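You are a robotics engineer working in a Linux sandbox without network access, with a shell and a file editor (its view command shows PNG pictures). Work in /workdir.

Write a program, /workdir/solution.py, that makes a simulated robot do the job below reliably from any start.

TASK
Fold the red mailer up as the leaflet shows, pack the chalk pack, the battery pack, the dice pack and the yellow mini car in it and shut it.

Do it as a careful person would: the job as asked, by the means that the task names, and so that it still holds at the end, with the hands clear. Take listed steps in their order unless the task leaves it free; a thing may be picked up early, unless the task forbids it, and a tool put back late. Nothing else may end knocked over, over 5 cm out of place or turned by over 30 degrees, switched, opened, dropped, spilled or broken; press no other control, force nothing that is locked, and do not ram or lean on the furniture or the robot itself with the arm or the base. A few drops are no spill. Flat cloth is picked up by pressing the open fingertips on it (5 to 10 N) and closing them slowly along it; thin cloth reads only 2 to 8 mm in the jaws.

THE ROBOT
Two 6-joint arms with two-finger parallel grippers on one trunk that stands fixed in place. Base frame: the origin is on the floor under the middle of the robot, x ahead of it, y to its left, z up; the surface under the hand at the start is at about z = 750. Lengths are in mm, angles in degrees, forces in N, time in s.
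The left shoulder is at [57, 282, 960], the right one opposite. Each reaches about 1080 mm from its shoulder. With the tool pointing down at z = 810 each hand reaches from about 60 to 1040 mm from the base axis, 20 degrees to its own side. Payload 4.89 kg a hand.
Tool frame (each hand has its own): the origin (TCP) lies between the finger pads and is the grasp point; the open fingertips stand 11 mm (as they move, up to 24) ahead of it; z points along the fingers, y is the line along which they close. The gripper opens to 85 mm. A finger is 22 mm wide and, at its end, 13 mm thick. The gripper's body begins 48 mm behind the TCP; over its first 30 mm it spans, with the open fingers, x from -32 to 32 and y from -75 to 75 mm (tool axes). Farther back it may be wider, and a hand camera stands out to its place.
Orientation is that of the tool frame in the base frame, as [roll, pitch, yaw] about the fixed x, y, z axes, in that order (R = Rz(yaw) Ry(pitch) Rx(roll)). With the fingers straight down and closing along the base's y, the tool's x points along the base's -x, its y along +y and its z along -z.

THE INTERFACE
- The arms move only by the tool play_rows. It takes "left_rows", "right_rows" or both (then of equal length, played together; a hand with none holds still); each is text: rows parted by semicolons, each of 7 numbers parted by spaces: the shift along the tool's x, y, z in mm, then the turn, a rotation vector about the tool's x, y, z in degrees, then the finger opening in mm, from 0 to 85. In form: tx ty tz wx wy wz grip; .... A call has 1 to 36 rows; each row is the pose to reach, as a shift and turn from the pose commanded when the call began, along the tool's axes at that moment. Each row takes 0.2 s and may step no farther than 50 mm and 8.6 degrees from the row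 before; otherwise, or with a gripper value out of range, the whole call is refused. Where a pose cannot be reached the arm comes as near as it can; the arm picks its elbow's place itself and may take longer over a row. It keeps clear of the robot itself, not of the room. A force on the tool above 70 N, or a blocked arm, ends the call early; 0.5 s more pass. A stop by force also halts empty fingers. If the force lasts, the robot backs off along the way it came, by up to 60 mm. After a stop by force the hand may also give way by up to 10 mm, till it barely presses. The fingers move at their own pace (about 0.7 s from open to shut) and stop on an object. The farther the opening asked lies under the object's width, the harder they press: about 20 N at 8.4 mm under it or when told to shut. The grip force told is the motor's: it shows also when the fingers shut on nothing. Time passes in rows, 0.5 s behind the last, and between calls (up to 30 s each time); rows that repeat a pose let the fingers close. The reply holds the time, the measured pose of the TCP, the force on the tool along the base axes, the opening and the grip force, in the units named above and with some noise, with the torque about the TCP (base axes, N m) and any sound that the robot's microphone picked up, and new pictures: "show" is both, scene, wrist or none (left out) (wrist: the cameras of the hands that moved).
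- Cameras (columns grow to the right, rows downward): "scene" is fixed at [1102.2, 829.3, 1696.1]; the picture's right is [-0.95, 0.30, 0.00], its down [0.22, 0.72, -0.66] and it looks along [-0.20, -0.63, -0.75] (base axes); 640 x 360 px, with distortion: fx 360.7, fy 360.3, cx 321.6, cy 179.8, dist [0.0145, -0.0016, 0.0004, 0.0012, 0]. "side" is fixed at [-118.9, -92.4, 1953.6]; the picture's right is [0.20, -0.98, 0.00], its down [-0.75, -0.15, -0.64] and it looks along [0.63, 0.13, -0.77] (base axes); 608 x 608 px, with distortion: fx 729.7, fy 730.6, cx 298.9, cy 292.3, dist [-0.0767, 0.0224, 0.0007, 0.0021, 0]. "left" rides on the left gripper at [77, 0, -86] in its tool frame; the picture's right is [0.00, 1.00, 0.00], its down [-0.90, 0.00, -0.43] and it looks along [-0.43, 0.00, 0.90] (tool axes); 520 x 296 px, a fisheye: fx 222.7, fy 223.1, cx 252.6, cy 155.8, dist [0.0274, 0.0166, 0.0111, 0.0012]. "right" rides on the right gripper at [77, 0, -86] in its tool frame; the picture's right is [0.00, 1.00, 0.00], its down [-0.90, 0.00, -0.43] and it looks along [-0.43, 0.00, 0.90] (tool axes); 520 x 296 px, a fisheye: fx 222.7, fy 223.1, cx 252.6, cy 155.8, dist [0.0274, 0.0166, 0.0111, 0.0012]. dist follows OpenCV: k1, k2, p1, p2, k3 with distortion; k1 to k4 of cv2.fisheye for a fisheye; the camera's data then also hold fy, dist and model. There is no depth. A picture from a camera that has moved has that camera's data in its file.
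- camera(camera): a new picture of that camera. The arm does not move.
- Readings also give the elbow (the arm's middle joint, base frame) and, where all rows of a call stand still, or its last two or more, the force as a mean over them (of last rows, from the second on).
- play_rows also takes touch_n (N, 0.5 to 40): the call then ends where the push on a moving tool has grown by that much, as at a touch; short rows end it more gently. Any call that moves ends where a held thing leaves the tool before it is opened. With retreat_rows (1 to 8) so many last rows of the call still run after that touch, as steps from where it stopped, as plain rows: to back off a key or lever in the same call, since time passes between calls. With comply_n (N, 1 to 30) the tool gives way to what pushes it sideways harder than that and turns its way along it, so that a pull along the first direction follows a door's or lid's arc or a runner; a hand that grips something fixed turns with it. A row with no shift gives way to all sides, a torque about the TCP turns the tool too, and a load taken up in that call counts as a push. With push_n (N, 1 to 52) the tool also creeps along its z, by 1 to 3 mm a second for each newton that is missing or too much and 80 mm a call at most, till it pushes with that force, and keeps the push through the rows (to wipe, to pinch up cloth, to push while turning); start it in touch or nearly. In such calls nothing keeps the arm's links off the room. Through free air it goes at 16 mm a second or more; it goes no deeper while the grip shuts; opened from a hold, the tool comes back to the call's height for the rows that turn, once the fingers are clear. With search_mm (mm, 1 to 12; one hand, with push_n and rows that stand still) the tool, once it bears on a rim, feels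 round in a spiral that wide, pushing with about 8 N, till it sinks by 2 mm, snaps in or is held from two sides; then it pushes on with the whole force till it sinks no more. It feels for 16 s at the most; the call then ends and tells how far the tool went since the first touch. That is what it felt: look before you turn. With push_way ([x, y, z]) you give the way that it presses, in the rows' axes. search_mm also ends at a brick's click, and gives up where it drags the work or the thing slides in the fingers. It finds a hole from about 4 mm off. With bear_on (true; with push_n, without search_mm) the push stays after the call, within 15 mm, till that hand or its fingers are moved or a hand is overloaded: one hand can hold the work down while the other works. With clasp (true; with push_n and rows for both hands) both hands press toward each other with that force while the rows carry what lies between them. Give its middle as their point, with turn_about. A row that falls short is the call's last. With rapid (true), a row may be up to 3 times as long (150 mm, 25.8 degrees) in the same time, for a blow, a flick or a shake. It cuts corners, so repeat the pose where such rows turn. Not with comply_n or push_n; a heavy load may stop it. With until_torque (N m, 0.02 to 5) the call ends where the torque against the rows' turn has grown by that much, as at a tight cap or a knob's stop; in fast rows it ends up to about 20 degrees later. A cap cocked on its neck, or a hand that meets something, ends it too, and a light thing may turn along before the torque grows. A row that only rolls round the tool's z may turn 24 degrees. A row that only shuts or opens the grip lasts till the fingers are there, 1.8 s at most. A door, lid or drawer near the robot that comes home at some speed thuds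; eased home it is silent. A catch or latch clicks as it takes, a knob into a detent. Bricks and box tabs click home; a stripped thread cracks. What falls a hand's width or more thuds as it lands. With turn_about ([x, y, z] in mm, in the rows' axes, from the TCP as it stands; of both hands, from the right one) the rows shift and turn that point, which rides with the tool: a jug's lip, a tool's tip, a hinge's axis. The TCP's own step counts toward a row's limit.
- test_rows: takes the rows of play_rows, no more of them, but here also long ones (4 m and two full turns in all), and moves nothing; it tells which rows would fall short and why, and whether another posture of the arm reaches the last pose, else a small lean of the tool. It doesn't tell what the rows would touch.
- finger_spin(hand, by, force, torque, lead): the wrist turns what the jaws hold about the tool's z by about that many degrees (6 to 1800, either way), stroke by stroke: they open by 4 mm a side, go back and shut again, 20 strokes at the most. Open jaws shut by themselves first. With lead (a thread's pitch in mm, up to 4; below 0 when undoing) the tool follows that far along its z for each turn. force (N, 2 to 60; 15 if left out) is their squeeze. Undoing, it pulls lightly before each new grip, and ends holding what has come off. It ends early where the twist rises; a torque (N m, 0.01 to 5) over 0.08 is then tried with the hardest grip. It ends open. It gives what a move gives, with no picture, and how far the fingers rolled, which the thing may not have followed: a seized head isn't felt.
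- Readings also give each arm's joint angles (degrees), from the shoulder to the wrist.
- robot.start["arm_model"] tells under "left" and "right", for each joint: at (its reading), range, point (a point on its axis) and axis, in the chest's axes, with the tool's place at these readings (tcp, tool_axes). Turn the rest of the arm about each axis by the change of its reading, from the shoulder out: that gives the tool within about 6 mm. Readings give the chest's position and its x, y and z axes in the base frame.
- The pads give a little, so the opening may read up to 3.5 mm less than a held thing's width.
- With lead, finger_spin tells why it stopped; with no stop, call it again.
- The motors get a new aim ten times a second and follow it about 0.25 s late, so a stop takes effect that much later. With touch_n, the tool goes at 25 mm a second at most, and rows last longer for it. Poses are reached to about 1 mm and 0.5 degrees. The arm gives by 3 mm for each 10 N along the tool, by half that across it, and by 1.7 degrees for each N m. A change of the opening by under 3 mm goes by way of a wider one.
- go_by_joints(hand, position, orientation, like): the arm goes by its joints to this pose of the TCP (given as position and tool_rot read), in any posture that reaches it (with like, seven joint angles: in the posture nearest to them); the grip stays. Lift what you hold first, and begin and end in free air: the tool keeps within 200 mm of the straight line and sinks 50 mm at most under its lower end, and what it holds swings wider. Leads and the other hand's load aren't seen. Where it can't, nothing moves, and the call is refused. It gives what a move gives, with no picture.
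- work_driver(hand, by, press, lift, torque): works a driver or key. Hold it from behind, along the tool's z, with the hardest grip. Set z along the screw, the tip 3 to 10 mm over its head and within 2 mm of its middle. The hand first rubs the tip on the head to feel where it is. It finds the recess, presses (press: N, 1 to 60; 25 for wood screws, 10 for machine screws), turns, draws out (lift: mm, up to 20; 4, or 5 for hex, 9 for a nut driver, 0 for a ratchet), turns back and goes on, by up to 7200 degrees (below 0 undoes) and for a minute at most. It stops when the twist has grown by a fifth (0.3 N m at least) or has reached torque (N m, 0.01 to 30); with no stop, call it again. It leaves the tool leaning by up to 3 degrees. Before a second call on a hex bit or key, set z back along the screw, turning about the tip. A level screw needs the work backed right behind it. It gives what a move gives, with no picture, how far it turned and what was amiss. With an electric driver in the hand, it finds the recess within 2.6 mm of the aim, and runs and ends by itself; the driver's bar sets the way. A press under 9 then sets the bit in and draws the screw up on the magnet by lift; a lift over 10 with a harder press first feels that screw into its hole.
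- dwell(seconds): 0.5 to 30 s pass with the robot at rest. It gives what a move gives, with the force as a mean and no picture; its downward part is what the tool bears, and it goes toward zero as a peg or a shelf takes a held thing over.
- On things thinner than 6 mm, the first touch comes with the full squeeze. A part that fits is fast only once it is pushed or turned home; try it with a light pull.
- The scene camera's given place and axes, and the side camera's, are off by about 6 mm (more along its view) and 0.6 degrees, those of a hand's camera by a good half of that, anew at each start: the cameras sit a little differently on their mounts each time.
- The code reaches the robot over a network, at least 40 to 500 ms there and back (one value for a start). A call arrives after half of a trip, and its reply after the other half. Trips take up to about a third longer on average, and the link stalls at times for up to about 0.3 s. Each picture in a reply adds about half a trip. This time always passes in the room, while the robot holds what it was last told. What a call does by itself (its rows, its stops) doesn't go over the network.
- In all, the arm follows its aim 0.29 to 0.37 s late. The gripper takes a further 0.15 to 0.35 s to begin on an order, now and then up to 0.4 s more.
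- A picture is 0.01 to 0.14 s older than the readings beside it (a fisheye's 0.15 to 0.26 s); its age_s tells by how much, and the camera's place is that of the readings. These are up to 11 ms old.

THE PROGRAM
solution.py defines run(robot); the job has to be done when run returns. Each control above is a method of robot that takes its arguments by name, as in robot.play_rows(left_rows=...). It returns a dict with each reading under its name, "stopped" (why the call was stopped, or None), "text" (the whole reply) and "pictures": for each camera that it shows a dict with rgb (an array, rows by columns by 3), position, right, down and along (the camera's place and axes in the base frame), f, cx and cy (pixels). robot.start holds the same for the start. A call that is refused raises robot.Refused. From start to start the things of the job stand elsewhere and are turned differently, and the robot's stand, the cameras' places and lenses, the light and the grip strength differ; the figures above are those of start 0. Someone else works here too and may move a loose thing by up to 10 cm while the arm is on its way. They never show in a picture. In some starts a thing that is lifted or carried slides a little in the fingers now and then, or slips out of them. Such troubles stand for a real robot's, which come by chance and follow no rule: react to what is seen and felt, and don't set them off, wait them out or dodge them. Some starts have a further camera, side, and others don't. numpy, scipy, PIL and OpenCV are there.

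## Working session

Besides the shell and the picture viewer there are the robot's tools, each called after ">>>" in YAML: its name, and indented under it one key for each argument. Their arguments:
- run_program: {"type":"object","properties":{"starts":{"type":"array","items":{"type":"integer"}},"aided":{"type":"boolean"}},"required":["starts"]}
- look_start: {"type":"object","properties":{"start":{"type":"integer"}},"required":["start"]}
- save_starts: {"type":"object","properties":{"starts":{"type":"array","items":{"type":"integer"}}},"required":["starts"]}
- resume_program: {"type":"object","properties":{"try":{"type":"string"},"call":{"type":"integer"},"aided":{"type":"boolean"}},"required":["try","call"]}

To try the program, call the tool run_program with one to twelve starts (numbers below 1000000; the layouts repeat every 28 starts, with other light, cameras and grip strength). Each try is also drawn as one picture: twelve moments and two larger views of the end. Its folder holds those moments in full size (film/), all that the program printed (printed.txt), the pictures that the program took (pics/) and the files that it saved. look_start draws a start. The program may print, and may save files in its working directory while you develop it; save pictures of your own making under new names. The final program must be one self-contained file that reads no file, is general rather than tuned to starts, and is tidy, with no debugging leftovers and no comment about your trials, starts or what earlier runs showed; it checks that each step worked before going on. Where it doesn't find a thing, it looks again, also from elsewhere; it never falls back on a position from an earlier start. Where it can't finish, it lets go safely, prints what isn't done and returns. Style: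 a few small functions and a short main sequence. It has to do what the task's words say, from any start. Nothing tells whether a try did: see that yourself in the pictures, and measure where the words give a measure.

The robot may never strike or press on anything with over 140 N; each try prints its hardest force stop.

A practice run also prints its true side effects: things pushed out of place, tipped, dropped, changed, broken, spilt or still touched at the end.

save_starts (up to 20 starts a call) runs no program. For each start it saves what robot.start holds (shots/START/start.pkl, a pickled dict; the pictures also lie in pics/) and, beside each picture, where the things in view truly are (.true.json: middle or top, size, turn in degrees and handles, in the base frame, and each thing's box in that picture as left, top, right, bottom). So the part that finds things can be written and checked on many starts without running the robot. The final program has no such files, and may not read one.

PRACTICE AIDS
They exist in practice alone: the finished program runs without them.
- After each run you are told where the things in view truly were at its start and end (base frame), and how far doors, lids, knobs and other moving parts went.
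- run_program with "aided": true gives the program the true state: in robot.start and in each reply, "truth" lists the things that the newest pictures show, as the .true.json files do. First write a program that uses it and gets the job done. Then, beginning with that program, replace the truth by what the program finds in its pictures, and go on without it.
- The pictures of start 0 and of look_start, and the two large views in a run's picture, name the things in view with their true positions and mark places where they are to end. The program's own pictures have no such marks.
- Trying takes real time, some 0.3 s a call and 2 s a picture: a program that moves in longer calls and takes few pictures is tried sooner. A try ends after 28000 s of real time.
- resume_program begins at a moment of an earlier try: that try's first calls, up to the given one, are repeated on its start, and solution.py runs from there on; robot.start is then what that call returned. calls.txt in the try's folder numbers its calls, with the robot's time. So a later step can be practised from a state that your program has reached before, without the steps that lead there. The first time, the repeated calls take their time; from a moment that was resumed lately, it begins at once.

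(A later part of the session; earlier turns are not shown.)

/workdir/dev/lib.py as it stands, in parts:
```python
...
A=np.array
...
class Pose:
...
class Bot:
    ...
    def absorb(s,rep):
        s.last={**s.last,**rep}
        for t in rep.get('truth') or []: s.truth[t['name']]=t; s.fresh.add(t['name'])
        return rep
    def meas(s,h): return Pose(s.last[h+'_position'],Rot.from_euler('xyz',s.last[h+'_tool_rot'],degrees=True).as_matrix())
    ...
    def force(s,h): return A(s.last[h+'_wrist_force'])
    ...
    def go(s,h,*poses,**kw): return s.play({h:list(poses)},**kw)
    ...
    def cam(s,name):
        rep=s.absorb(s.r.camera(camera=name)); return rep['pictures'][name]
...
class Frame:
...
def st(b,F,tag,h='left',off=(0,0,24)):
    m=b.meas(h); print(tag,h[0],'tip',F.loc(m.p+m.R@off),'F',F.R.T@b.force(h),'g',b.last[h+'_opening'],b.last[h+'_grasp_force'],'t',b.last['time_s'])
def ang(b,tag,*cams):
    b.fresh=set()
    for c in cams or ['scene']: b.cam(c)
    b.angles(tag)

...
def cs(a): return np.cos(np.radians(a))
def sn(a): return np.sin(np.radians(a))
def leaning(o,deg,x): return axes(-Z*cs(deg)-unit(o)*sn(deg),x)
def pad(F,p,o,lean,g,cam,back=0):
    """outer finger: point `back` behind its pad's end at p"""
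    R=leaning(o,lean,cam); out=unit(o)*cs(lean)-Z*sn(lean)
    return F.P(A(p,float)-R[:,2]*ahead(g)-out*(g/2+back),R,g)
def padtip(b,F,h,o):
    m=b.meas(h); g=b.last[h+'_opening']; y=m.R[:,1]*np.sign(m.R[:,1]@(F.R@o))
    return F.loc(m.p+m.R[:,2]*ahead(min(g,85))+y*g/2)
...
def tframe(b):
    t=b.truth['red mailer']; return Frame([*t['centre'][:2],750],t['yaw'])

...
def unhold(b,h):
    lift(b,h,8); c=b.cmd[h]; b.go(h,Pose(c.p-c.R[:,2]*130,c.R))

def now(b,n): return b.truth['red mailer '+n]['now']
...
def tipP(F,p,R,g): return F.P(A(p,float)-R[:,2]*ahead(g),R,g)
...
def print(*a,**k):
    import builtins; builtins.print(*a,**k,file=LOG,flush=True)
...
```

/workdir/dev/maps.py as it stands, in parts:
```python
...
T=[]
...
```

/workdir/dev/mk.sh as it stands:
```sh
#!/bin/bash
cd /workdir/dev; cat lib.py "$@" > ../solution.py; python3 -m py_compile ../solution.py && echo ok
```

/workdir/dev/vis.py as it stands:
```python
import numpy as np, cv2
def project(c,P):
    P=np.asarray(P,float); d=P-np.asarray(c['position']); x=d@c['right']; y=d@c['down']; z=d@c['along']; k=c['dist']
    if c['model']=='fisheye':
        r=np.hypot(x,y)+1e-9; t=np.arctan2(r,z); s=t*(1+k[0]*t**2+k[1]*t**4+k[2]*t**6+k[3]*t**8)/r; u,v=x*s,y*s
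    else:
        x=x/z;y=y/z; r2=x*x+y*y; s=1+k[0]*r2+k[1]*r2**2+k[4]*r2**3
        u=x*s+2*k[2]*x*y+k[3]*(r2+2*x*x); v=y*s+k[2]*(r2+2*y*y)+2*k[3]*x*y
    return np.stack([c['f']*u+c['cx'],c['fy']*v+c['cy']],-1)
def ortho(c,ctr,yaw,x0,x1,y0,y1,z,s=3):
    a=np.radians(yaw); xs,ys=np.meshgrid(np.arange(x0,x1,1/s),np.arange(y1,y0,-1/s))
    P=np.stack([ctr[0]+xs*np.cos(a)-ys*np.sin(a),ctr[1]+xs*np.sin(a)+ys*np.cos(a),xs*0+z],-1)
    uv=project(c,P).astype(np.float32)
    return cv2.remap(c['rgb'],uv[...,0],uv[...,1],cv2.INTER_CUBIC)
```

>>> run_program:
  starts: [19,47]
  aided: true

```text
start 19: the program crashed; ended at 278 s after 134 calls; force stops 1, the hardest at 70 N; side effects: mailer is still touched; picture: runs/036_start19/film.png
truly, at the start (base frame, mm): red mailer middle [685.0, 70.0, 751.0], turned -166.0 degrees; chalk pack middle [514.0, -242.0, 767.0], turned 52.0 degrees; red mailer inside top [686.0, 66.0, 753.0], turned -166.0 degrees; battery pack middle [456.0, -202.0, 767.0], turned 58.0 degrees; dice pack middle [399.0, -161.0, 768.0], turned 64.0 degrees; yellow mini car middle [571.0, -282.0, 769.0], turned 49.0 degrees; goods board middle [485.0, -222.0, 754.0], turned 55.0 degrees; red mailer right front ear middle [544.0, 123.0, 751.0], turned to -0.0 degrees (shut 90.0, open 0.0); red mailer right outer wall middle [556.0, 39.0, 751.0], turned to -0.0 degrees (shut 90.0, open 0.0); red mailer right wall top middle [524.0, 31.0, 751.0], turned to 0.0 degrees (shut 90.0, open 0.0); red mailer right inner wall middle [493.0, 24.0, 751.0], turned to 0.0 degrees (shut 90.0, open 0.0); red mailer right lid wing middle [615.0, -123.0, 751.0], turned to 0.0 degrees (shut 90.0, open 0.0); red mailer front wall middle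 [665.0, 154.0, 751.0], turned to 0.0 degrees (shut 90.0, open 0.0); red mailer right back ear middle [584.0, -41.0, 751.0], turned to 0.0 degrees (shut 90.0, open 0.0); red mailer back wall middle [706.0, -13.0, 751.0], turned to -0.0 degrees (shut 90.0, open 0.0); red mailer tuck flap middle [745.0, -174.0, 751.0], turned to -0.0 degrees (shut 90.0, open 0.0)
truly, at the end (base frame, mm): red mailer middle [654.0, 125.0, 751.0], turned -90.0 degrees; chalk pack middle [514.0, -242.0, 767.0], turned 52.0 degrees; red mailer inside top [658.0, 125.0, 753.0], turned -90.0 degrees; battery pack middle [456.0, -202.0, 767.0], turned 58.0 degrees; dice pack middle [399.0, -161.0, 768.0], turned 64.0 degrees; yellow mini car middle [571.0, -282.0, 769.0], turned 49.0 degrees; red mailer right inner wall middle [653.0, 29.0, 783.0], turned to 98.2 degrees (shut 90.0, open 0.0); red mailer left back ear middle [709.0, 249.0, 780.0], turned to 7.4 degrees (shut 90.0, open 0.0); red mailer right outer wall middle [653.0, 22.0, 781.0], turned to 89.6 degrees (shut 90.0, open 0.0); red mailer left wall top middle [655.0, 291.0, 752.0], turned to 0.2 degrees (shut 90.0, open 0.0); red mailer left inner wall middle [655.0, 323.0, 752.0], turned to -0.0 degrees (shut 90.0, open 0.0); red mailer right wall top middle [653.0, 25.0, 811.0], turned to 81.1 degrees (shut 90.0, open 0.0); red mailer left outer wall middle [655.0, 258.0, 752.0], turned to 0.0 degrees (shut 90.0, open 0.0); red mailer right back ear middle [686.0, 25.0, 781.0], turned to 89.5 degrees (shut 90.0, open 0.0); red mailer front wall middle [594.0, 125.0, 781.0], turned to 83.4 degrees (shut 90.0, open 0.0); red mailer back wall middle [712.0, 125.0, 781.0], turned to 86.9 degrees (shut 90.0, open 0.0)
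truly, parts that move: red mailer right front ear turns from 90 (shut) to 0 (open) degrees: -0 at the start, -66.7 to 160.1 on the way, 89.6 at the end; red mailer right outer wall turns from 90 (shut) to 0 (open) degrees: -0 at the start, -0 to 90.4 on the way, 89.6 at the end; red mailer right wall top turns from 90 (shut) to 0 (open) degrees: 0 at the start, 0 to 90.4 on the way, 81.1 at the end; red mailer right inner wall turns from 90 (shut) to 0 (open) degrees: 0 at the start, -0.3 to 109.4 on the way, 98.2 at the end; red mailer right lid wing turns from 90 (shut) to 0 (open) degrees: 0 at the start, 0 to 7.9 on the way, 1.2 at the end; red mailer front wall turns from 90 (shut) to 0 (open) degrees: 0 at the start, 0 to 157.3 on the way, 83.4 at the end; red mailer right back ear turns from 90 (shut) to 0 (open) degrees: 0 at the start, -72.8 to 147.6 on the way, 89.5 at the end; red mailer back wall turns from 90 (shut) to 0 (open) degrees: -0 at the start, -0 to 159.2 on the way, 86.9 at the end
Traceback (most recent call last):
  File "solution.py", line 408, in run
    step2(b,F,Frame([640,130,750],-85)); side(b,1); side(b,-1); print('call',b.n)
                                                    ~~~~^^^^^^
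  File "solution.py", line 260, in side
    hold_side(b,F,-s); ear(b,F,s,-1); ear(b,F,s,1)
                                      ~~~^^^^^^^^^
  File "solution.py", line 214, in ear
    b.go(h,Q(215,60,110),Q(195,115,70),Q(137,112,14),Q(137,75,14),*[P(a) for a in (*range(45,top,15),top)],mm=25); st(b,F,'ear',h)
    ~~~~^^^^^^^^^^^^^^^^^^^^^^^^^^^^^^^^^^^^^^^^^^^^^^^^^^^^^^^^^^^^^^^^^^^^^^^^^^^^^^^^^^^^^^^^^^^^^^^^^^^^^^^^^
  File "solution.py", line 68, in go
    def go(s,h,*poses,**kw): return s.play({h:list(poses)},**kw)
                                    ~~~~~~^^^^^^^^^^^^^^^^^^^^^^
  File "solution.py", line 63, in play
    if 'touch_n' not in kw: raise RuntimeError(rep['stopped'])
                            ^^^^^^^^^^^^^^^^^^^^^^^^^^^^^^^^^^
RuntimeError: stopped in row 15 (right hand): the force on the tool passed its limit at 70 N (the readings are from after the stop); the commanded pose is now the measured one

start 47: the program crashed; ended at 255 s after 108 calls; force stops 1, the hardest at 70 N; side effects: mailer is still touched; picture: runs/036_start47/film.png
truly, at the start (base frame, mm): red mailer middle [685.0, 70.0, 751.0], turned -166.0 degrees; chalk pack middle [514.0, -242.0, 767.0], turned 52.0 degrees; red mailer inside top [686.0, 66.0, 753.0], turned -166.0 degrees; battery pack middle [456.0, -202.0, 767.0], turned 58.0 degrees; dice pack middle [399.0, -162.0, 768.0], turned 64.0 degrees; yellow mini car middle [571.0, -282.0, 769.0], turned 49.0 degrees; red mailer right front ear middle [544.0, 123.0, 751.0], turned to -0.0 degrees (shut 90.0, open 0.0); red mailer right outer wall middle [556.0, 39.0, 751.0], turned to -0.0 degrees (shut 90.0, open 0.0); red mailer right wall top middle [524.0, 31.0, 751.0], turned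 to 0.0 degrees (shut 90.0, open 0.0); red mailer right inner wall middle [493.0, 23.0, 751.0], turned to 0.0 degrees (shut 90.0, open 0.0); red mailer front wall middle [665.0, 154.0, 751.0], turned to 0.0 degrees (shut 90.0, open 0.0); goods board middle [485.0, -222.0, 754.0], turned 55.0 degrees; red mailer tuck flap middle [745.0, -174.0, 751.0], turned to -0.0 degrees (shut 90.0, open 0.0); red mailer right back ear middle [584.0, -42.0, 751.0], turned to 0.0 degrees (shut 90.0, open 0.0); red mailer right lid wing middle [615.0, -123.0, 751.0], turned to 0.0 degrees (shut 90.0, open 0.0); red mailer back wall middle [706.0, -14.0, 751.0], turned to -0.0 degrees (shut 90.0, open 0.0)
truly, at the end (base frame, mm): red mailer middle [643.0, 127.0, 751.0], turned -87.0 degrees; chalk pack middle [514.0, -242.0, 767.0], turned 52.0 degrees; red mailer inside top [647.0, 127.0, 753.0], turned -87.0 degrees; battery pack middle [456.0, -202.0, 767.0], turned 58.0 degrees; dice pack middle [399.0, -162.0, 768.0], turned 64.0 degrees; yellow mini car middle [571.0, -282.0, 769.0], turned 49.0 degrees; red mailer front wall middle [586.0, 124.0, 781.0], turned to 88.8 degrees (shut 90.0, open 0.0); red mailer right back ear middle [685.0, 25.0, 783.0], turned to 78.9 degrees (shut 90.0, open 0.0); red mailer left outer wall middle [635.0, 260.0, 752.0], turned to 0.6 degrees (shut 90.0, open 0.0); red mailer right front ear middle [617.0, 25.0, 780.0], turned to 89.2 degrees (shut 90.0, open 0.0); red mailer right lid wing middle [739.0, 19.0, 860.0], turned to 1.1 degrees (shut 90.0, open 0.0); red mailer left front ear middle [566.0, 244.0, 779.0], turned to -30.4 degrees (shut 90.0, open 0.0); red mailer back wall middle [704.0, 131.0, 781.0], turned to 81.5 degrees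 (shut 90.0, open 0.0); red mailer right outer wall middle [651.0, -6.0, 752.0], turned to 0.5 degrees (shut 90.0, open 0.0); red mailer left back ear middle [712.0, 251.0, 777.0], turned to -38.0 degrees (shut 90.0, open 0.0); red mailer left wall top middle [633.0, 293.0, 752.0], turned to -0.2 degrees (shut 90.0, open 0.0)
truly, parts that move: red mailer right front ear turns from 90 (shut) to 0 (open) degrees: -0 at the start, -56.8 to 152.8 on the way, 89.2 at the end; red mailer right outer wall turns from 90 (shut) to 0 (open) degrees: -0 at the start, -0 to 14.8 on the way, 0.5 at the end; red mailer right wall top turns from 90 (shut) to 0 (open) degrees: 0 at the start, 0 to 14.7 on the way, -0 at the end; red mailer right inner wall turns from 90 (shut) to 0 (open) degrees: 0 at the start, 0 to 13.8 on the way, 0 at the end; red mailer front wall turns from 90 (shut) to 0 (open) degrees: 0 at the start, 0 to 154.3 on the way, 88.8 at the end; red mailer tuck flap turns from 90 (shut) to 0 (open) degrees: -0 at the start, -0.1 to -0 on the way, -0.1 at the end; red mailer right back ear turns from 90 (shut) to 0 (open) degrees: 0 at the start, -71.8 to 148 on the way, 78.9 at the end; red mailer right lid wing turns from 90 (shut) to 0 (open) degrees: 0 at the start, 0 to 7 on the way, 1.1 at the end
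Traceback (most recent call last):
  File "solution.py", line 408, in run
    step2(b,F,Frame([640,130,750],-85)); side(b,1); side(b,-1); print('call',b.n)
                                         ~~~~^^^^^
  File "solution.py", line 263, in side
    roll(b,F,s); unhold(b,HAND(-s)); away(b,F,-s); ang(b,'free',*ALL)
    ~~~~^^^^^^^
  File "solution.py", line 317, in roll
    b.go(h,M(100,100,0,0),M(200,150,20,25))
    ~~~~^^^^^^^^^^^^^^^^^^^^^^^^^^^^^^^^^^^
  File "solution.py", line 68, in go
    def go(s,h,*poses,**kw): return s.play({h:list(poses)},**kw)
                                    ~~~~~~^^^^^^^^^^^^^^^^^^^^^^
  File "solution.py", line 63, in play
    if 'touch_n' not in kw: raise RuntimeError(rep['stopped'])
                            ^^^^^^^^^^^^^^^^^^^^^^^^^^^^^^^^^^
RuntimeError: stopped in row 4 (left hand): the force on the tool passed its limit at 70 N (the readings are from after the stop); the commanded pose is now the measured one
```

```bash
cd /workdir/runs; for d in 036_*; do echo == $d; grep -E "^edge" $d/log.txt; sed -n '/^call/,$p' $d/log.txt | sed -E 's/ (lbe|lfe|liw|low|lwt|rbe|rfe|riw|row|rwt)=-?[0-9]+//g'; done
```

```text
== 036_start19
edge -0.2 z -0.2 comp 4.0  9.9 lift 0.5
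edge -0.9 z 0.2 comp 4.0  10.2 lift 0.5
edge -2.2 z 0.1 comp 4.0  12.1 lift 6.6
edge 2.9 z -0.1 comp 4.0  11.5 lift 7.3
edge 0.1 z -0.1 comp 4.0  11.5 lift 3.5
== 036_start47
edge -0.0 z -0.1 comp 4.0  11.7 lift 8.6
edge 3.2 z -0.0 comp 4.0  11.2 lift 6.1
edge 0.1 z 0.1 comp 4.0  11.9 lift 3.1
```

```bash
cd /workdir/runs; for d in 036_*; do echo == $d; cat $d/log.txt | sed -E 's/ (lbe|lfe|liw|low|lwt|llw|rlw|tf)=-?0//g' | tail -17; done; ls 036_start47/pics | grep png | tail -12 | tr '\n' ' '
```

```text
== 036_start19
pinch 2.9 15.6 [0.  0.5 0. ]
dragged bw=90 fw=46 low=1 l=-17 rfe=0 row=0 640.0 129.0 751.0 -85.0 0
hold l tip [-46.7  19.8   2.7] F [ -0.2 -10.7  40.6] g 0.0 16.5 t 143.8
free bw=87 fw=94 lbe=-41 lfe=-37 l=-17 rfe=-37 tf=-1 641.0 130.0 751.0 -85.0 0
hold l tip [-55.1 -13.2   3.7] F [ -1.7 -10.   37.8] g 0.0 10.0 t 173.7
ear r tip [ 74.  -31.3  13.2] F [1.5 0.6 1.5] g 0.0 15.6 t 180.8
ear r tip [74.  27.1 13.4] F [ 0.6 -0.7 -0.4] g 0.0 15.3 t 194.4
edge 0.1 z -0.1 comp 4.0  11.5 lift 3.5
nipped bw=86 fw=83 lbe=-41 lfe=-37 rbe=86 riw=-0 row=0 rwt=4 643.0 130.0 751.0 -85.0 0
a r tip [88.  -0.5  5.7] F [0.1 1.1 1.1] g 35.7 1.2 t 233.2
b r tip [99.8 -0.9  7.5] F [-3.4  0.9 -1.7] g 9.2 19.7 t 237.1
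b bw=86 fw=84 lbe=-41 lfe=-37 rbe=90 rfe=90 riw=109 row=90 rwt=71 644.0 130.0 751.0 -85.0 0
   | heard: click, click
top r tip [99.6 -0.6 62. ] F [-0.4 -4.4 19.6] g 0.1 10.5 t 245.5
free lfe=-37 rbe=90 rfe=90 riw=98 rlw=1 row=90 rwt=81 643.0 130.0 751.0 -85.0 0
hold r tip [ 52.6 -15.6   3.8] F [  4.1 -10.3  40.1] g 0.1 10.2 t 258.3
ear l tip [-80.6 -30.1   9.6] F [-8.4  4.2  2.9] g 0.0 15.9 t 265.0
== 036_start47
edge 3.2 z -0.0 comp 4.0  11.2 lift 6.1
nipped bw=-0 fw=47 l=4 rbe=0 rfe=0 rlw=1 row=0 rwt=-0 686.0 69.0 751.0 -167.0 0
   (left)
free bw=93 fw=47 l=-18 rbe=-41 rfe=0 rlw=1 row=0 rwt=-0 686.0 71.0 751.0 -167.0 0
pinch 3.0 18.9 [0.1 0.7 0.2]
dragged bw=88 fw=47 l=-18 rfe=0 row=0 641.0 128.0 751.0 -85.0 0
hold l tip [-49.7  22.7   3.1] F [ 0.2 -9.8 38.7] g 0.0 19.0 t 139.2
free bw=85 fw=92 lbe=-41 lfe=-30 l=-18 rfe=-30 645.0 128.0 751.0 -84.0 0
hold l tip [-55.1 -13.8   3.8] F [ -2.5 -10.   40.4] g 0.0 14.1 t 172.3
ear r tip [ 76.7 -27.4  15.4] F [0.4 0.6 0. ] g 0.1 17.6 t 179.7
ear r tip [76.9 28.  15.9] F [ 0.4 -0.2  0.4] g 0.1 17.6 t 194.8
edge 0.1 z 0.1 comp 4.0  11.9 lift 3.1
nipped bw=86 fw=86 lbe=-41 lfe=-30 rbe=87 riw=0 row=0 rwt=0 646.0 128.0 751.0 -84.0 0
a r tip [86.9  0.9  5.8] F [-0.6 -0.4 -0.4] g 34.8 0.1 t 239.3
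b r tip [100.3   0.2   9.9] F [ 0.6 -3.4  1.8] g 3.3 19.2 t 243.4
b bw=86 fw=86 lbe=-41 lfe=-30 rbe=90 rfe=90 riw=0 row=0 rwt=-0 647.0 128.0 751.0 -84.0 0
top r tip [99.   3.3 44.4] F [ 0.5 -0.8 21.2] g 0.1 13.8 t 253.5
086_side.png 093_right.png 094_scene.png 095_side.png 100_right.png 101_scene.png 102_side.png 111_scene.png 115_scene.png 117_scene.png 122_scene.png 123_side.png 
```

View /workdir/runs/036_start47/film.png

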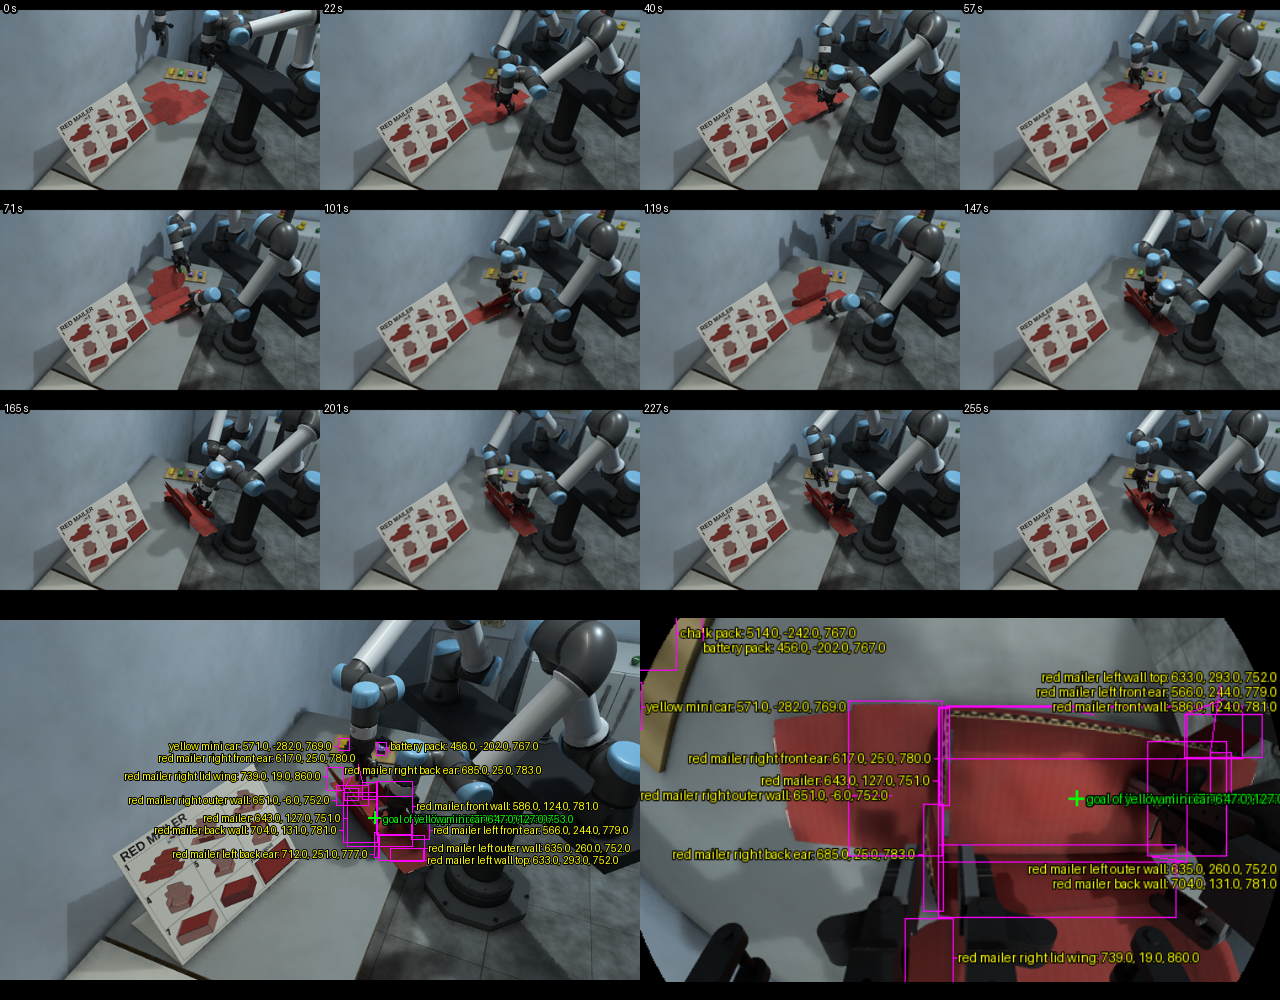

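```bash
cd /workdir/runs; ls 036_start19/film 036_start19/pics | grep png | tr '\n' ' '; tail -8 036_start19/calls.txt; tail -6 036_start47/calls.txt; python3 -c "
import cv2,glob,numpy as np
o=[]
for r in ('036_start19','036_start47'):
    f=sorted(glob.glob(r+'/film/*.png')); print(f[-3:]); 
    im=cv2.imread([x for x in f if 'scene' in x or True][-1]); print(im.shape)
"
```

```text
00_0s.png 01_24s.png 02_47s.png 03_62s.png 04_82s.png 05_94s.png 06_133s.png 07_162s.png 08_189s.png 09_215s.png 10_250s.png 11_278s.png 000_left.png 000_right.png 000_scene.png 000_side.png 028_scene.png 033_scene.png 035_scene.png 039_scene.png 052_scene.png 057_scene.png 059_scene.png 064_scene.png 068_scene.png 073_scene.png 074_side.png 081_scene.png 082_side.png 089_scene.png 093_scene.png 096_scene.png 097_side.png 104_right.png 105_scene.png 106_side.png 111_right.png 112_scene.png 113_side.png 122_scene.png 126_scene.png 128_scene.png 132_scene.png 133_side.png 144_scene.png 145_side.png 152_left.png 153_scene.png 154_side.png 127 258.3 s play_rows
128 265.0 s play_rows
129 270.6 s dwell
130 274.0 s play_rows
131 274.0 s camera
132 274.1 s camera
133 274.2 s camera
134 277.9 s play_rows
103 246.0 s play_rows
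104 247.4 s play_rows
105 249.6 s play_rows
106 250.8 s play_rows
107 253.5 s play_rows
108 255.0 s play_rows
['036_start19/film/09_215s.png', '036_start19/film/10_250s.png', '036_start19/film/11_278s.png']
(400, 640, 3)
['036_start47/film/09_201s.png', '036_start47/film/10_227s.png', '036_start47/film/11_255s.png']
(400, 640, 3)
```

View /workdir/runs/036_start19/film.png

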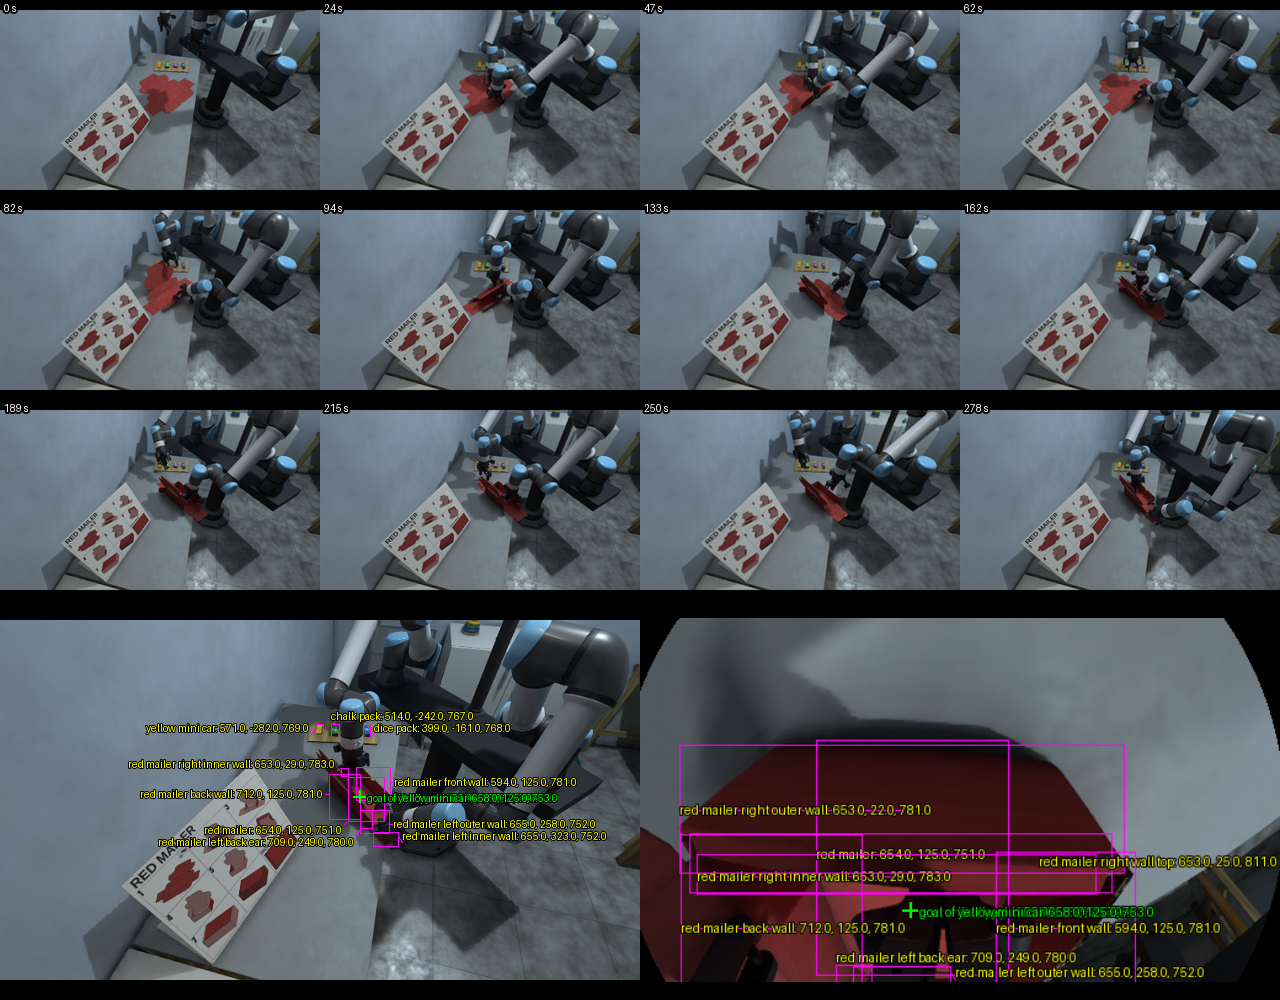

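View /workdir/pics/a.png

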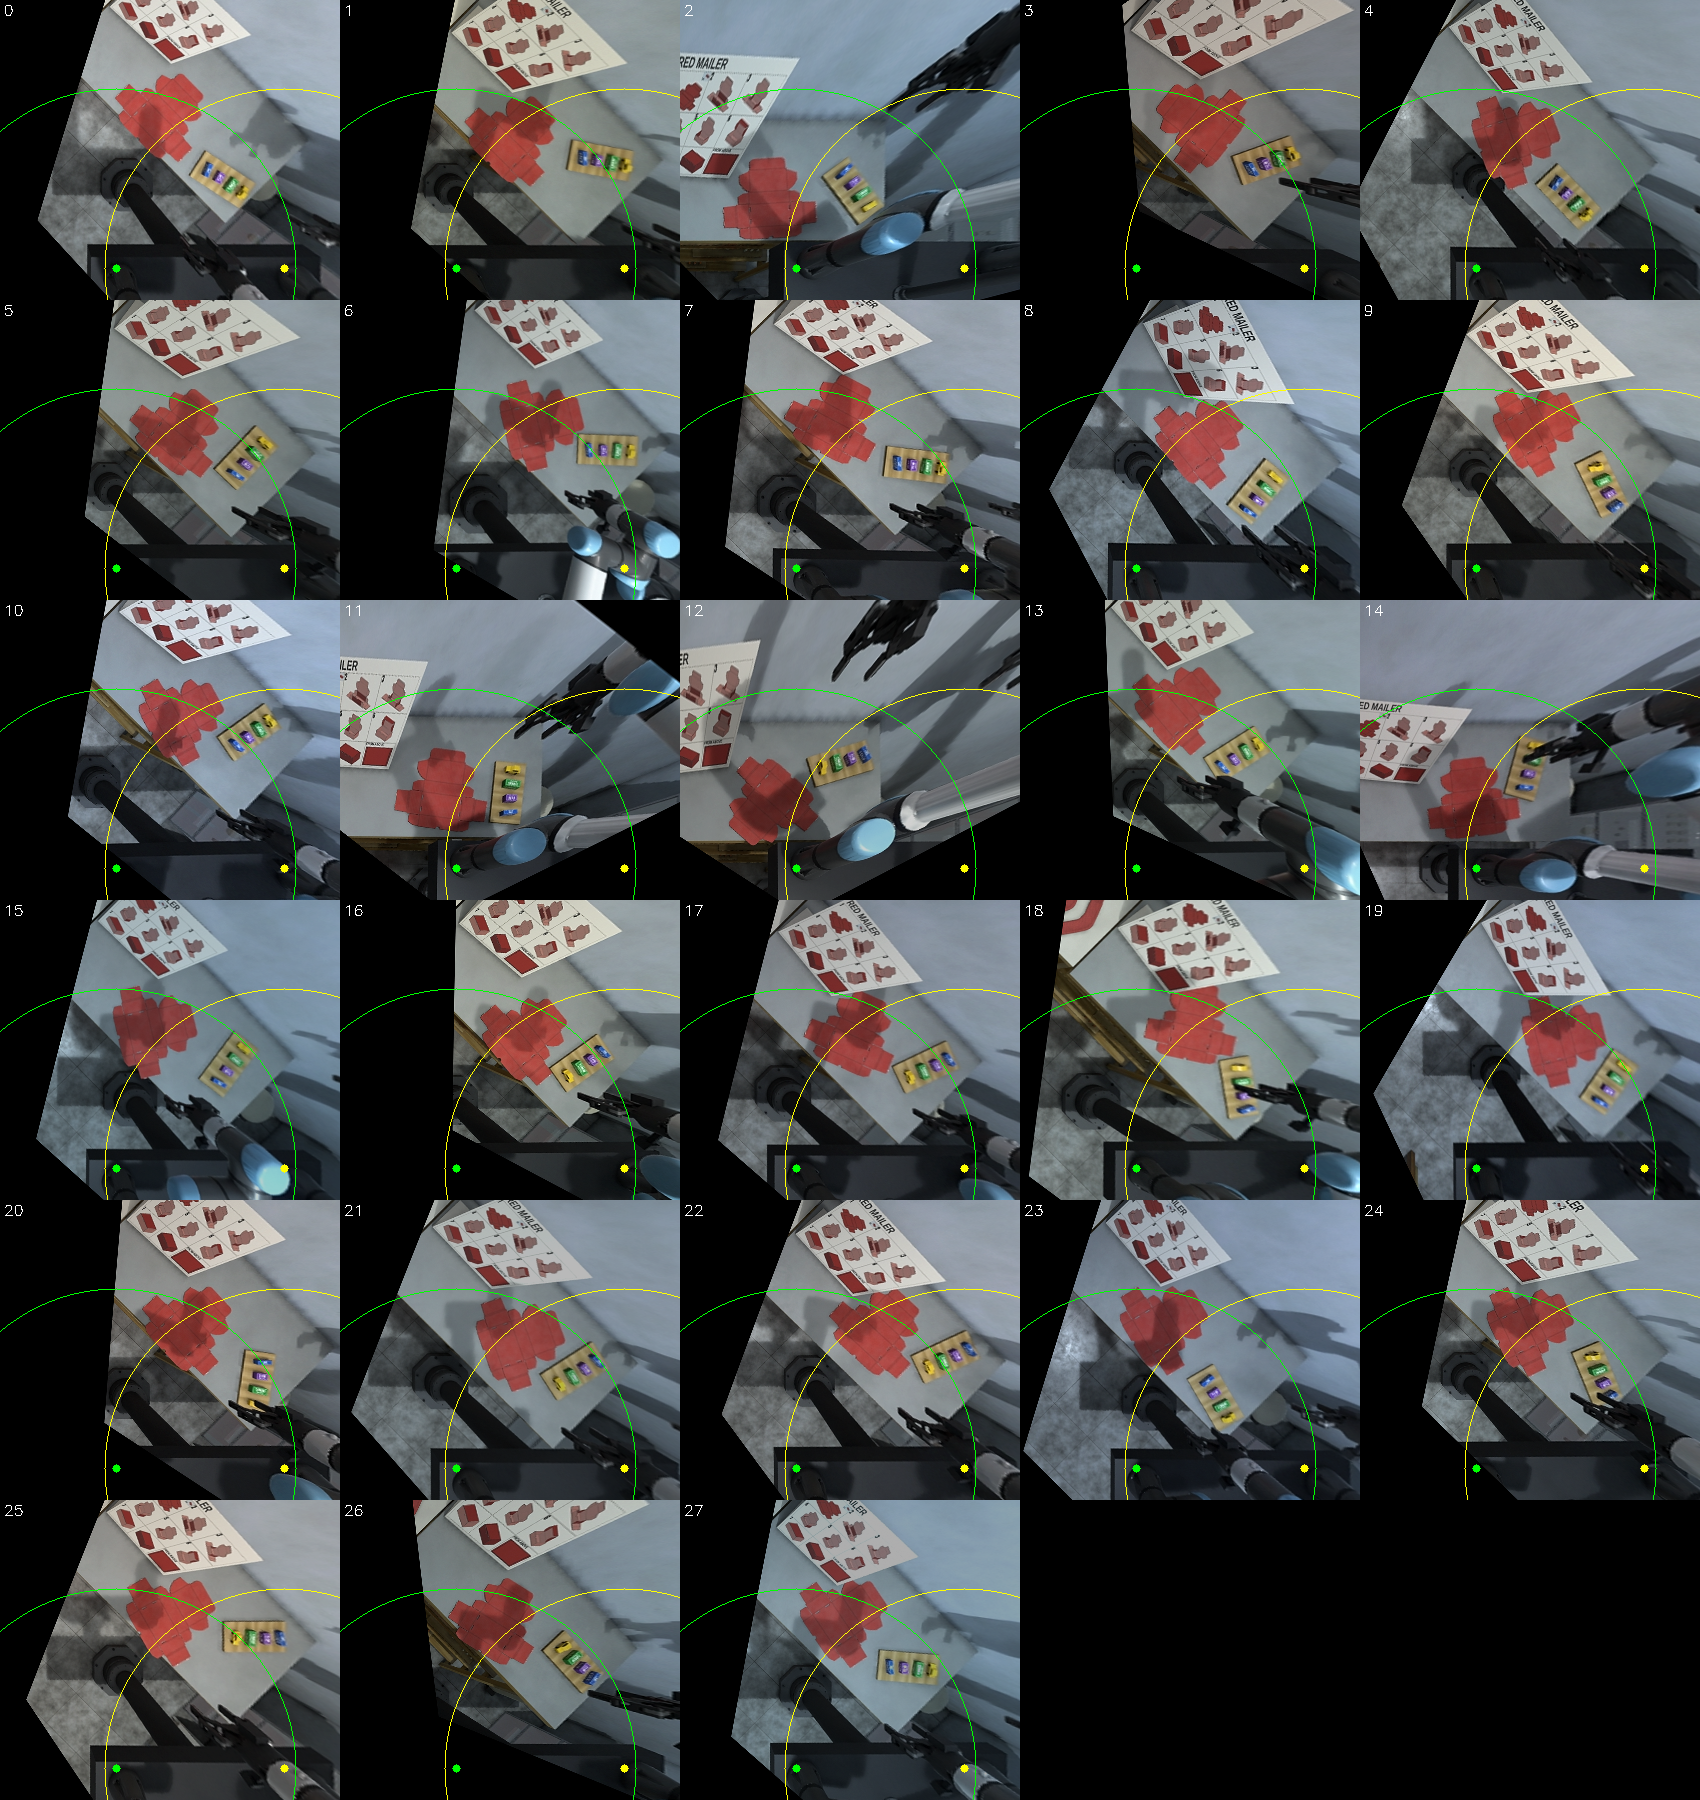

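```bash
cd /workdir; cat dev/maps.py; python3 - <<'E'
import pickle,json,glob,numpy as np
for i in range(28):
    s=pickle.load(open(f'shots/{i}/start.pkl','rb')); T={}
    for f in glob.glob(f'shots/{i}/pics/*.true.json'):
        j=json.load(open(f)); j=j if isinstance(j,list) else j.get('things',j)
        for t in j: T[t['name']]=t
    m=T['red mailer']; g=T.get('goods board',{})
    print(i,[int(v) for v in m['centre'][:3]],m['yaw'],'board',g.get('centre'),g.get('yaw'),'scene',np.round(s['pictures']['scene']['position']).astype(int),'side' in s['pictures'],[k for k in T if not k.startswith('red mailer') and 'pack' not in k and k not in('goods board','yellow mini car')])
E
```

```text
import pickle,json,glob,numpy as np,cv2
from vis import *
T=[]
for s in range(28):
    d=pickle.load(open(f'../shots/{s}/start.pkl','rb'))
    o=ortho(d['pictures']['scene'],[0,0],-90,-1000,700,-100,1400,752,0.2)
    o=np.clip(o*(110/np.median(o[o>0])),0,255).astype(np.uint8)
    px=lambda x,y:(int((-y+1000)*.2),int((1400-x)*.2))
    for y,c in((420,(0,255,0)),(-420,(255,255,0))):
        cv2.circle(o,px(60,y),4,c,-1); cv2.circle(o,px(60,y),int(900*.2),c,1)
    cv2.putText(o,str(s),(3,15),0,.5,(255,255,255))
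    T.append(o)
T+=[T[0]*0]*2
W=np.vstack([np.hstack(T[i*5:i*5+5]) for i in range(6)])
cv2.imwrite('../pics/a.png',W[...,::-1])
0 [789, 228, 751] -135.0 board [509.0, -117.0, 754.0] -33.0 scene [1102  829 1696] True []
1 [664, 185, 751] -135.0 board [599.0, -277.0, 754.0] -11.0 scene [ 969  972 1545] True []
2 [325, 569, 751] -87.0 board [437.0, 168.0, 754.0] -53.0 scene [-369 1550 1622] True []
3 [756, 66, 751] -38.0 board [613.0, -199.0, 754.0] 20.0 scene [ 814  982 1390] True []
4 [695, 305, 751] -160.0 board [435.0, -12.0, 754.0] -46.0 scene [1126  922 1612] True []
5 [695, 159, 751] -129.0 board [614.0, -207.0, 754.0] 46.0 scene [ 966  965 1510] True []
6 [764, 57, 751] -167.0 board [641.0, -343.0, 754.0] -3.0 scene [1026  850 2019] True []
7 [758, 291, 751] -118.0 board [600.0, -123.0, 754.0] -6.0 scene [1006 1254 1867] True []
8 [667, 158, 751] -141.0 board [456.0, -176.0, 754.0] 52.0 scene [1179  838 1509] True []
9 [736, 168, 751] -152.0 board [481.0, -212.0, 754.0] 116.0 scene [1090  867 1497] True []
10 [785, 123, 751] -152.0 board [733.0, -280.0, 754.0] 34.0 scene [1123 1178 1682] True []
11 [354, 506, 751] -97.0 board [417.0, 178.0, 754.0] 86.0 scene [-153 1166 1594] True []
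12 [431, 515, 751] 48.0 board [574.0, 208.0, 754.0] -164.0 scene [-222 1127 1524] True []
13 [818, 261, 751] -141.0 board [613.0, -72.0, 754.0] 32.0 scene [ 944  941 1642] True []
14 [340, 437, 751] -83.0 board [564.0, 177.0, 754.0] 75.0 scene [ 134 1249 1590] True []
15 [757, 290, 751] -166.0 board [602.0, -150.0, 754.0] 53.0 scene [1020  814 1758] True []
16 [670, 102, 752] -140.0 board [580.0, -231.0, 754.0] -145.0 scene [ 856  915 1590] True []
17 [673, 151, 751] -114.0 board [570.0, -230.0, 754.0] -154.0 scene [1081 1202 1824] True []
18 [703, 134, 751] -102.0 board [450.0, -108.0, 754.0] 100.0 scene [ 973 1627 1882] True []
19 [685, 70, 751] -166.0 board [485.0, -222.0, 754.0] 55.0 scene [1175  729 1592] True []
20 [729, 109, 751] -137.0 board [500.0, -264.0, 754.0] -99.0 scene [ 957  844 1607] True []
21 [688, 191, 751] -161.0 board [563.0, -134.0, 754.0] -147.0 scene [1201 1214 1740] True []
22 [708, 74, 751] -133.0 board [623.0, -291.0, 754.0] -156.0 scene [1083  802 1582] True []
23 [760, 352, 751] -149.0 board [433.0, 42.0, 754.0] -60.0 scene [ 962  877 1761] True []
24 [736, 209, 751] -154.0 board [523.0, -184.0, 754.0] 112.0 scene [1038  961 1487] True []
25 [799, 218, 751] -150.0 board [731.0, -244.0, 754.0] -180.0 scene [1189  906 1580] True []
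26 [743, 236, 751] -121.0 board [598.0, -179.0, 754.0] 134.0 scene [ 793 1102 1449] True []
27 [769, 239, 751] -146.0 board [557.0, -131.0, 754.0] -5.0 scene [ 992  858 1662] True []
```

```bash
cd /workdir/dev
cat > e19.py <<'E'
def run(robot):
    b=Bot(robot); F=Frame([685,70,750],-166); h='left'; o=-Y; cam=X; H='right'
    for mode in('bear','pos'):
      ang(b,''); F=tframe(b)
      R=leaning([cs(50),sn(50),0],25,[cs(50),sn(50),0]); p=A([40,10,3.])
      b.go(H,tipP(F,p+Z*100,R,0),tipP(F,p+Z*8,R,0))
      if mode=='bear': b.go(H,b.cmd[H],hold=8,push_n=40,bear_on=True,way=-Z)
      else: b.go(H,*[tipP(F,p+Z*z,R,0) for z in(4,1,-2,-5,-8)],hold=1)
      st(b,F,mode,H)
      b.go(h,pad(F,[-40,-125,90],o,2.5,85,cam))
      for comp,l0,tab in((2,2.5,4),(4,2.5,4),(7,2.5,4),(10,2.5,4),(6,2.5,12),(6,-2,4),(6,8,4)):
        ang(b,''); F=tframe(b); edge=A([-40,-115.1,0]); r=58.5
        P=lambda p: pad(F,p,o,l0,85,cam); ow=F.R@o; log='%d %.1f %d: '%(comp,l0,tab)
        b.go(h,P(edge+8*o+Z*20),P(edge+7*o+Z*5.5))
        b.go(h,b.cmd[h],hold=5,push_n=tab,way=-Z); c=b.cmd[h]
        b.go(h,*[Pose(c.p-ow*k,c.R) for k in range(2,20,2)],touch_n=7 if tab<5 else 11); c=b.cmd[h]
        at=lambda a,d: Pose(c.p+Z*(2+r*sn(a))-ow*(d+r*(1-cs(a))),c.R)
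        b.go(h,Pose(c.p-ow*comp,c.R),hold=1); log+='F %.1f %.1f z %.1f'%(b.force(h)@ow,b.force(h)[2],padtip(b,F,h,o)[2])
        b.go(h,at(4,comp),at(12,comp))
        for i in range(3):
            b.cam('scene'); a=now(b,'front wall'); e=padtip(b,F,h,o)
            log+=' | t%.1f F %.1f %.1f slip %.1f'%(b.last['time_s'],b.force(h)@ow,b.force(h)[2],e[2]-r*sn(a))
            if i<2: b.r.dwell(seconds=.7)
        print(log,'H',b.force(H))
        b.go(h,at(0,0),at(0,-10),at(20,-10))
      for i in range(4): b.absorb(b.r.dwell(seconds=5)); print('H',b.force(H),b.meas(H).p)
      unhold(b,H)
E
./mk.sh e19.py
```

```text
ok
```

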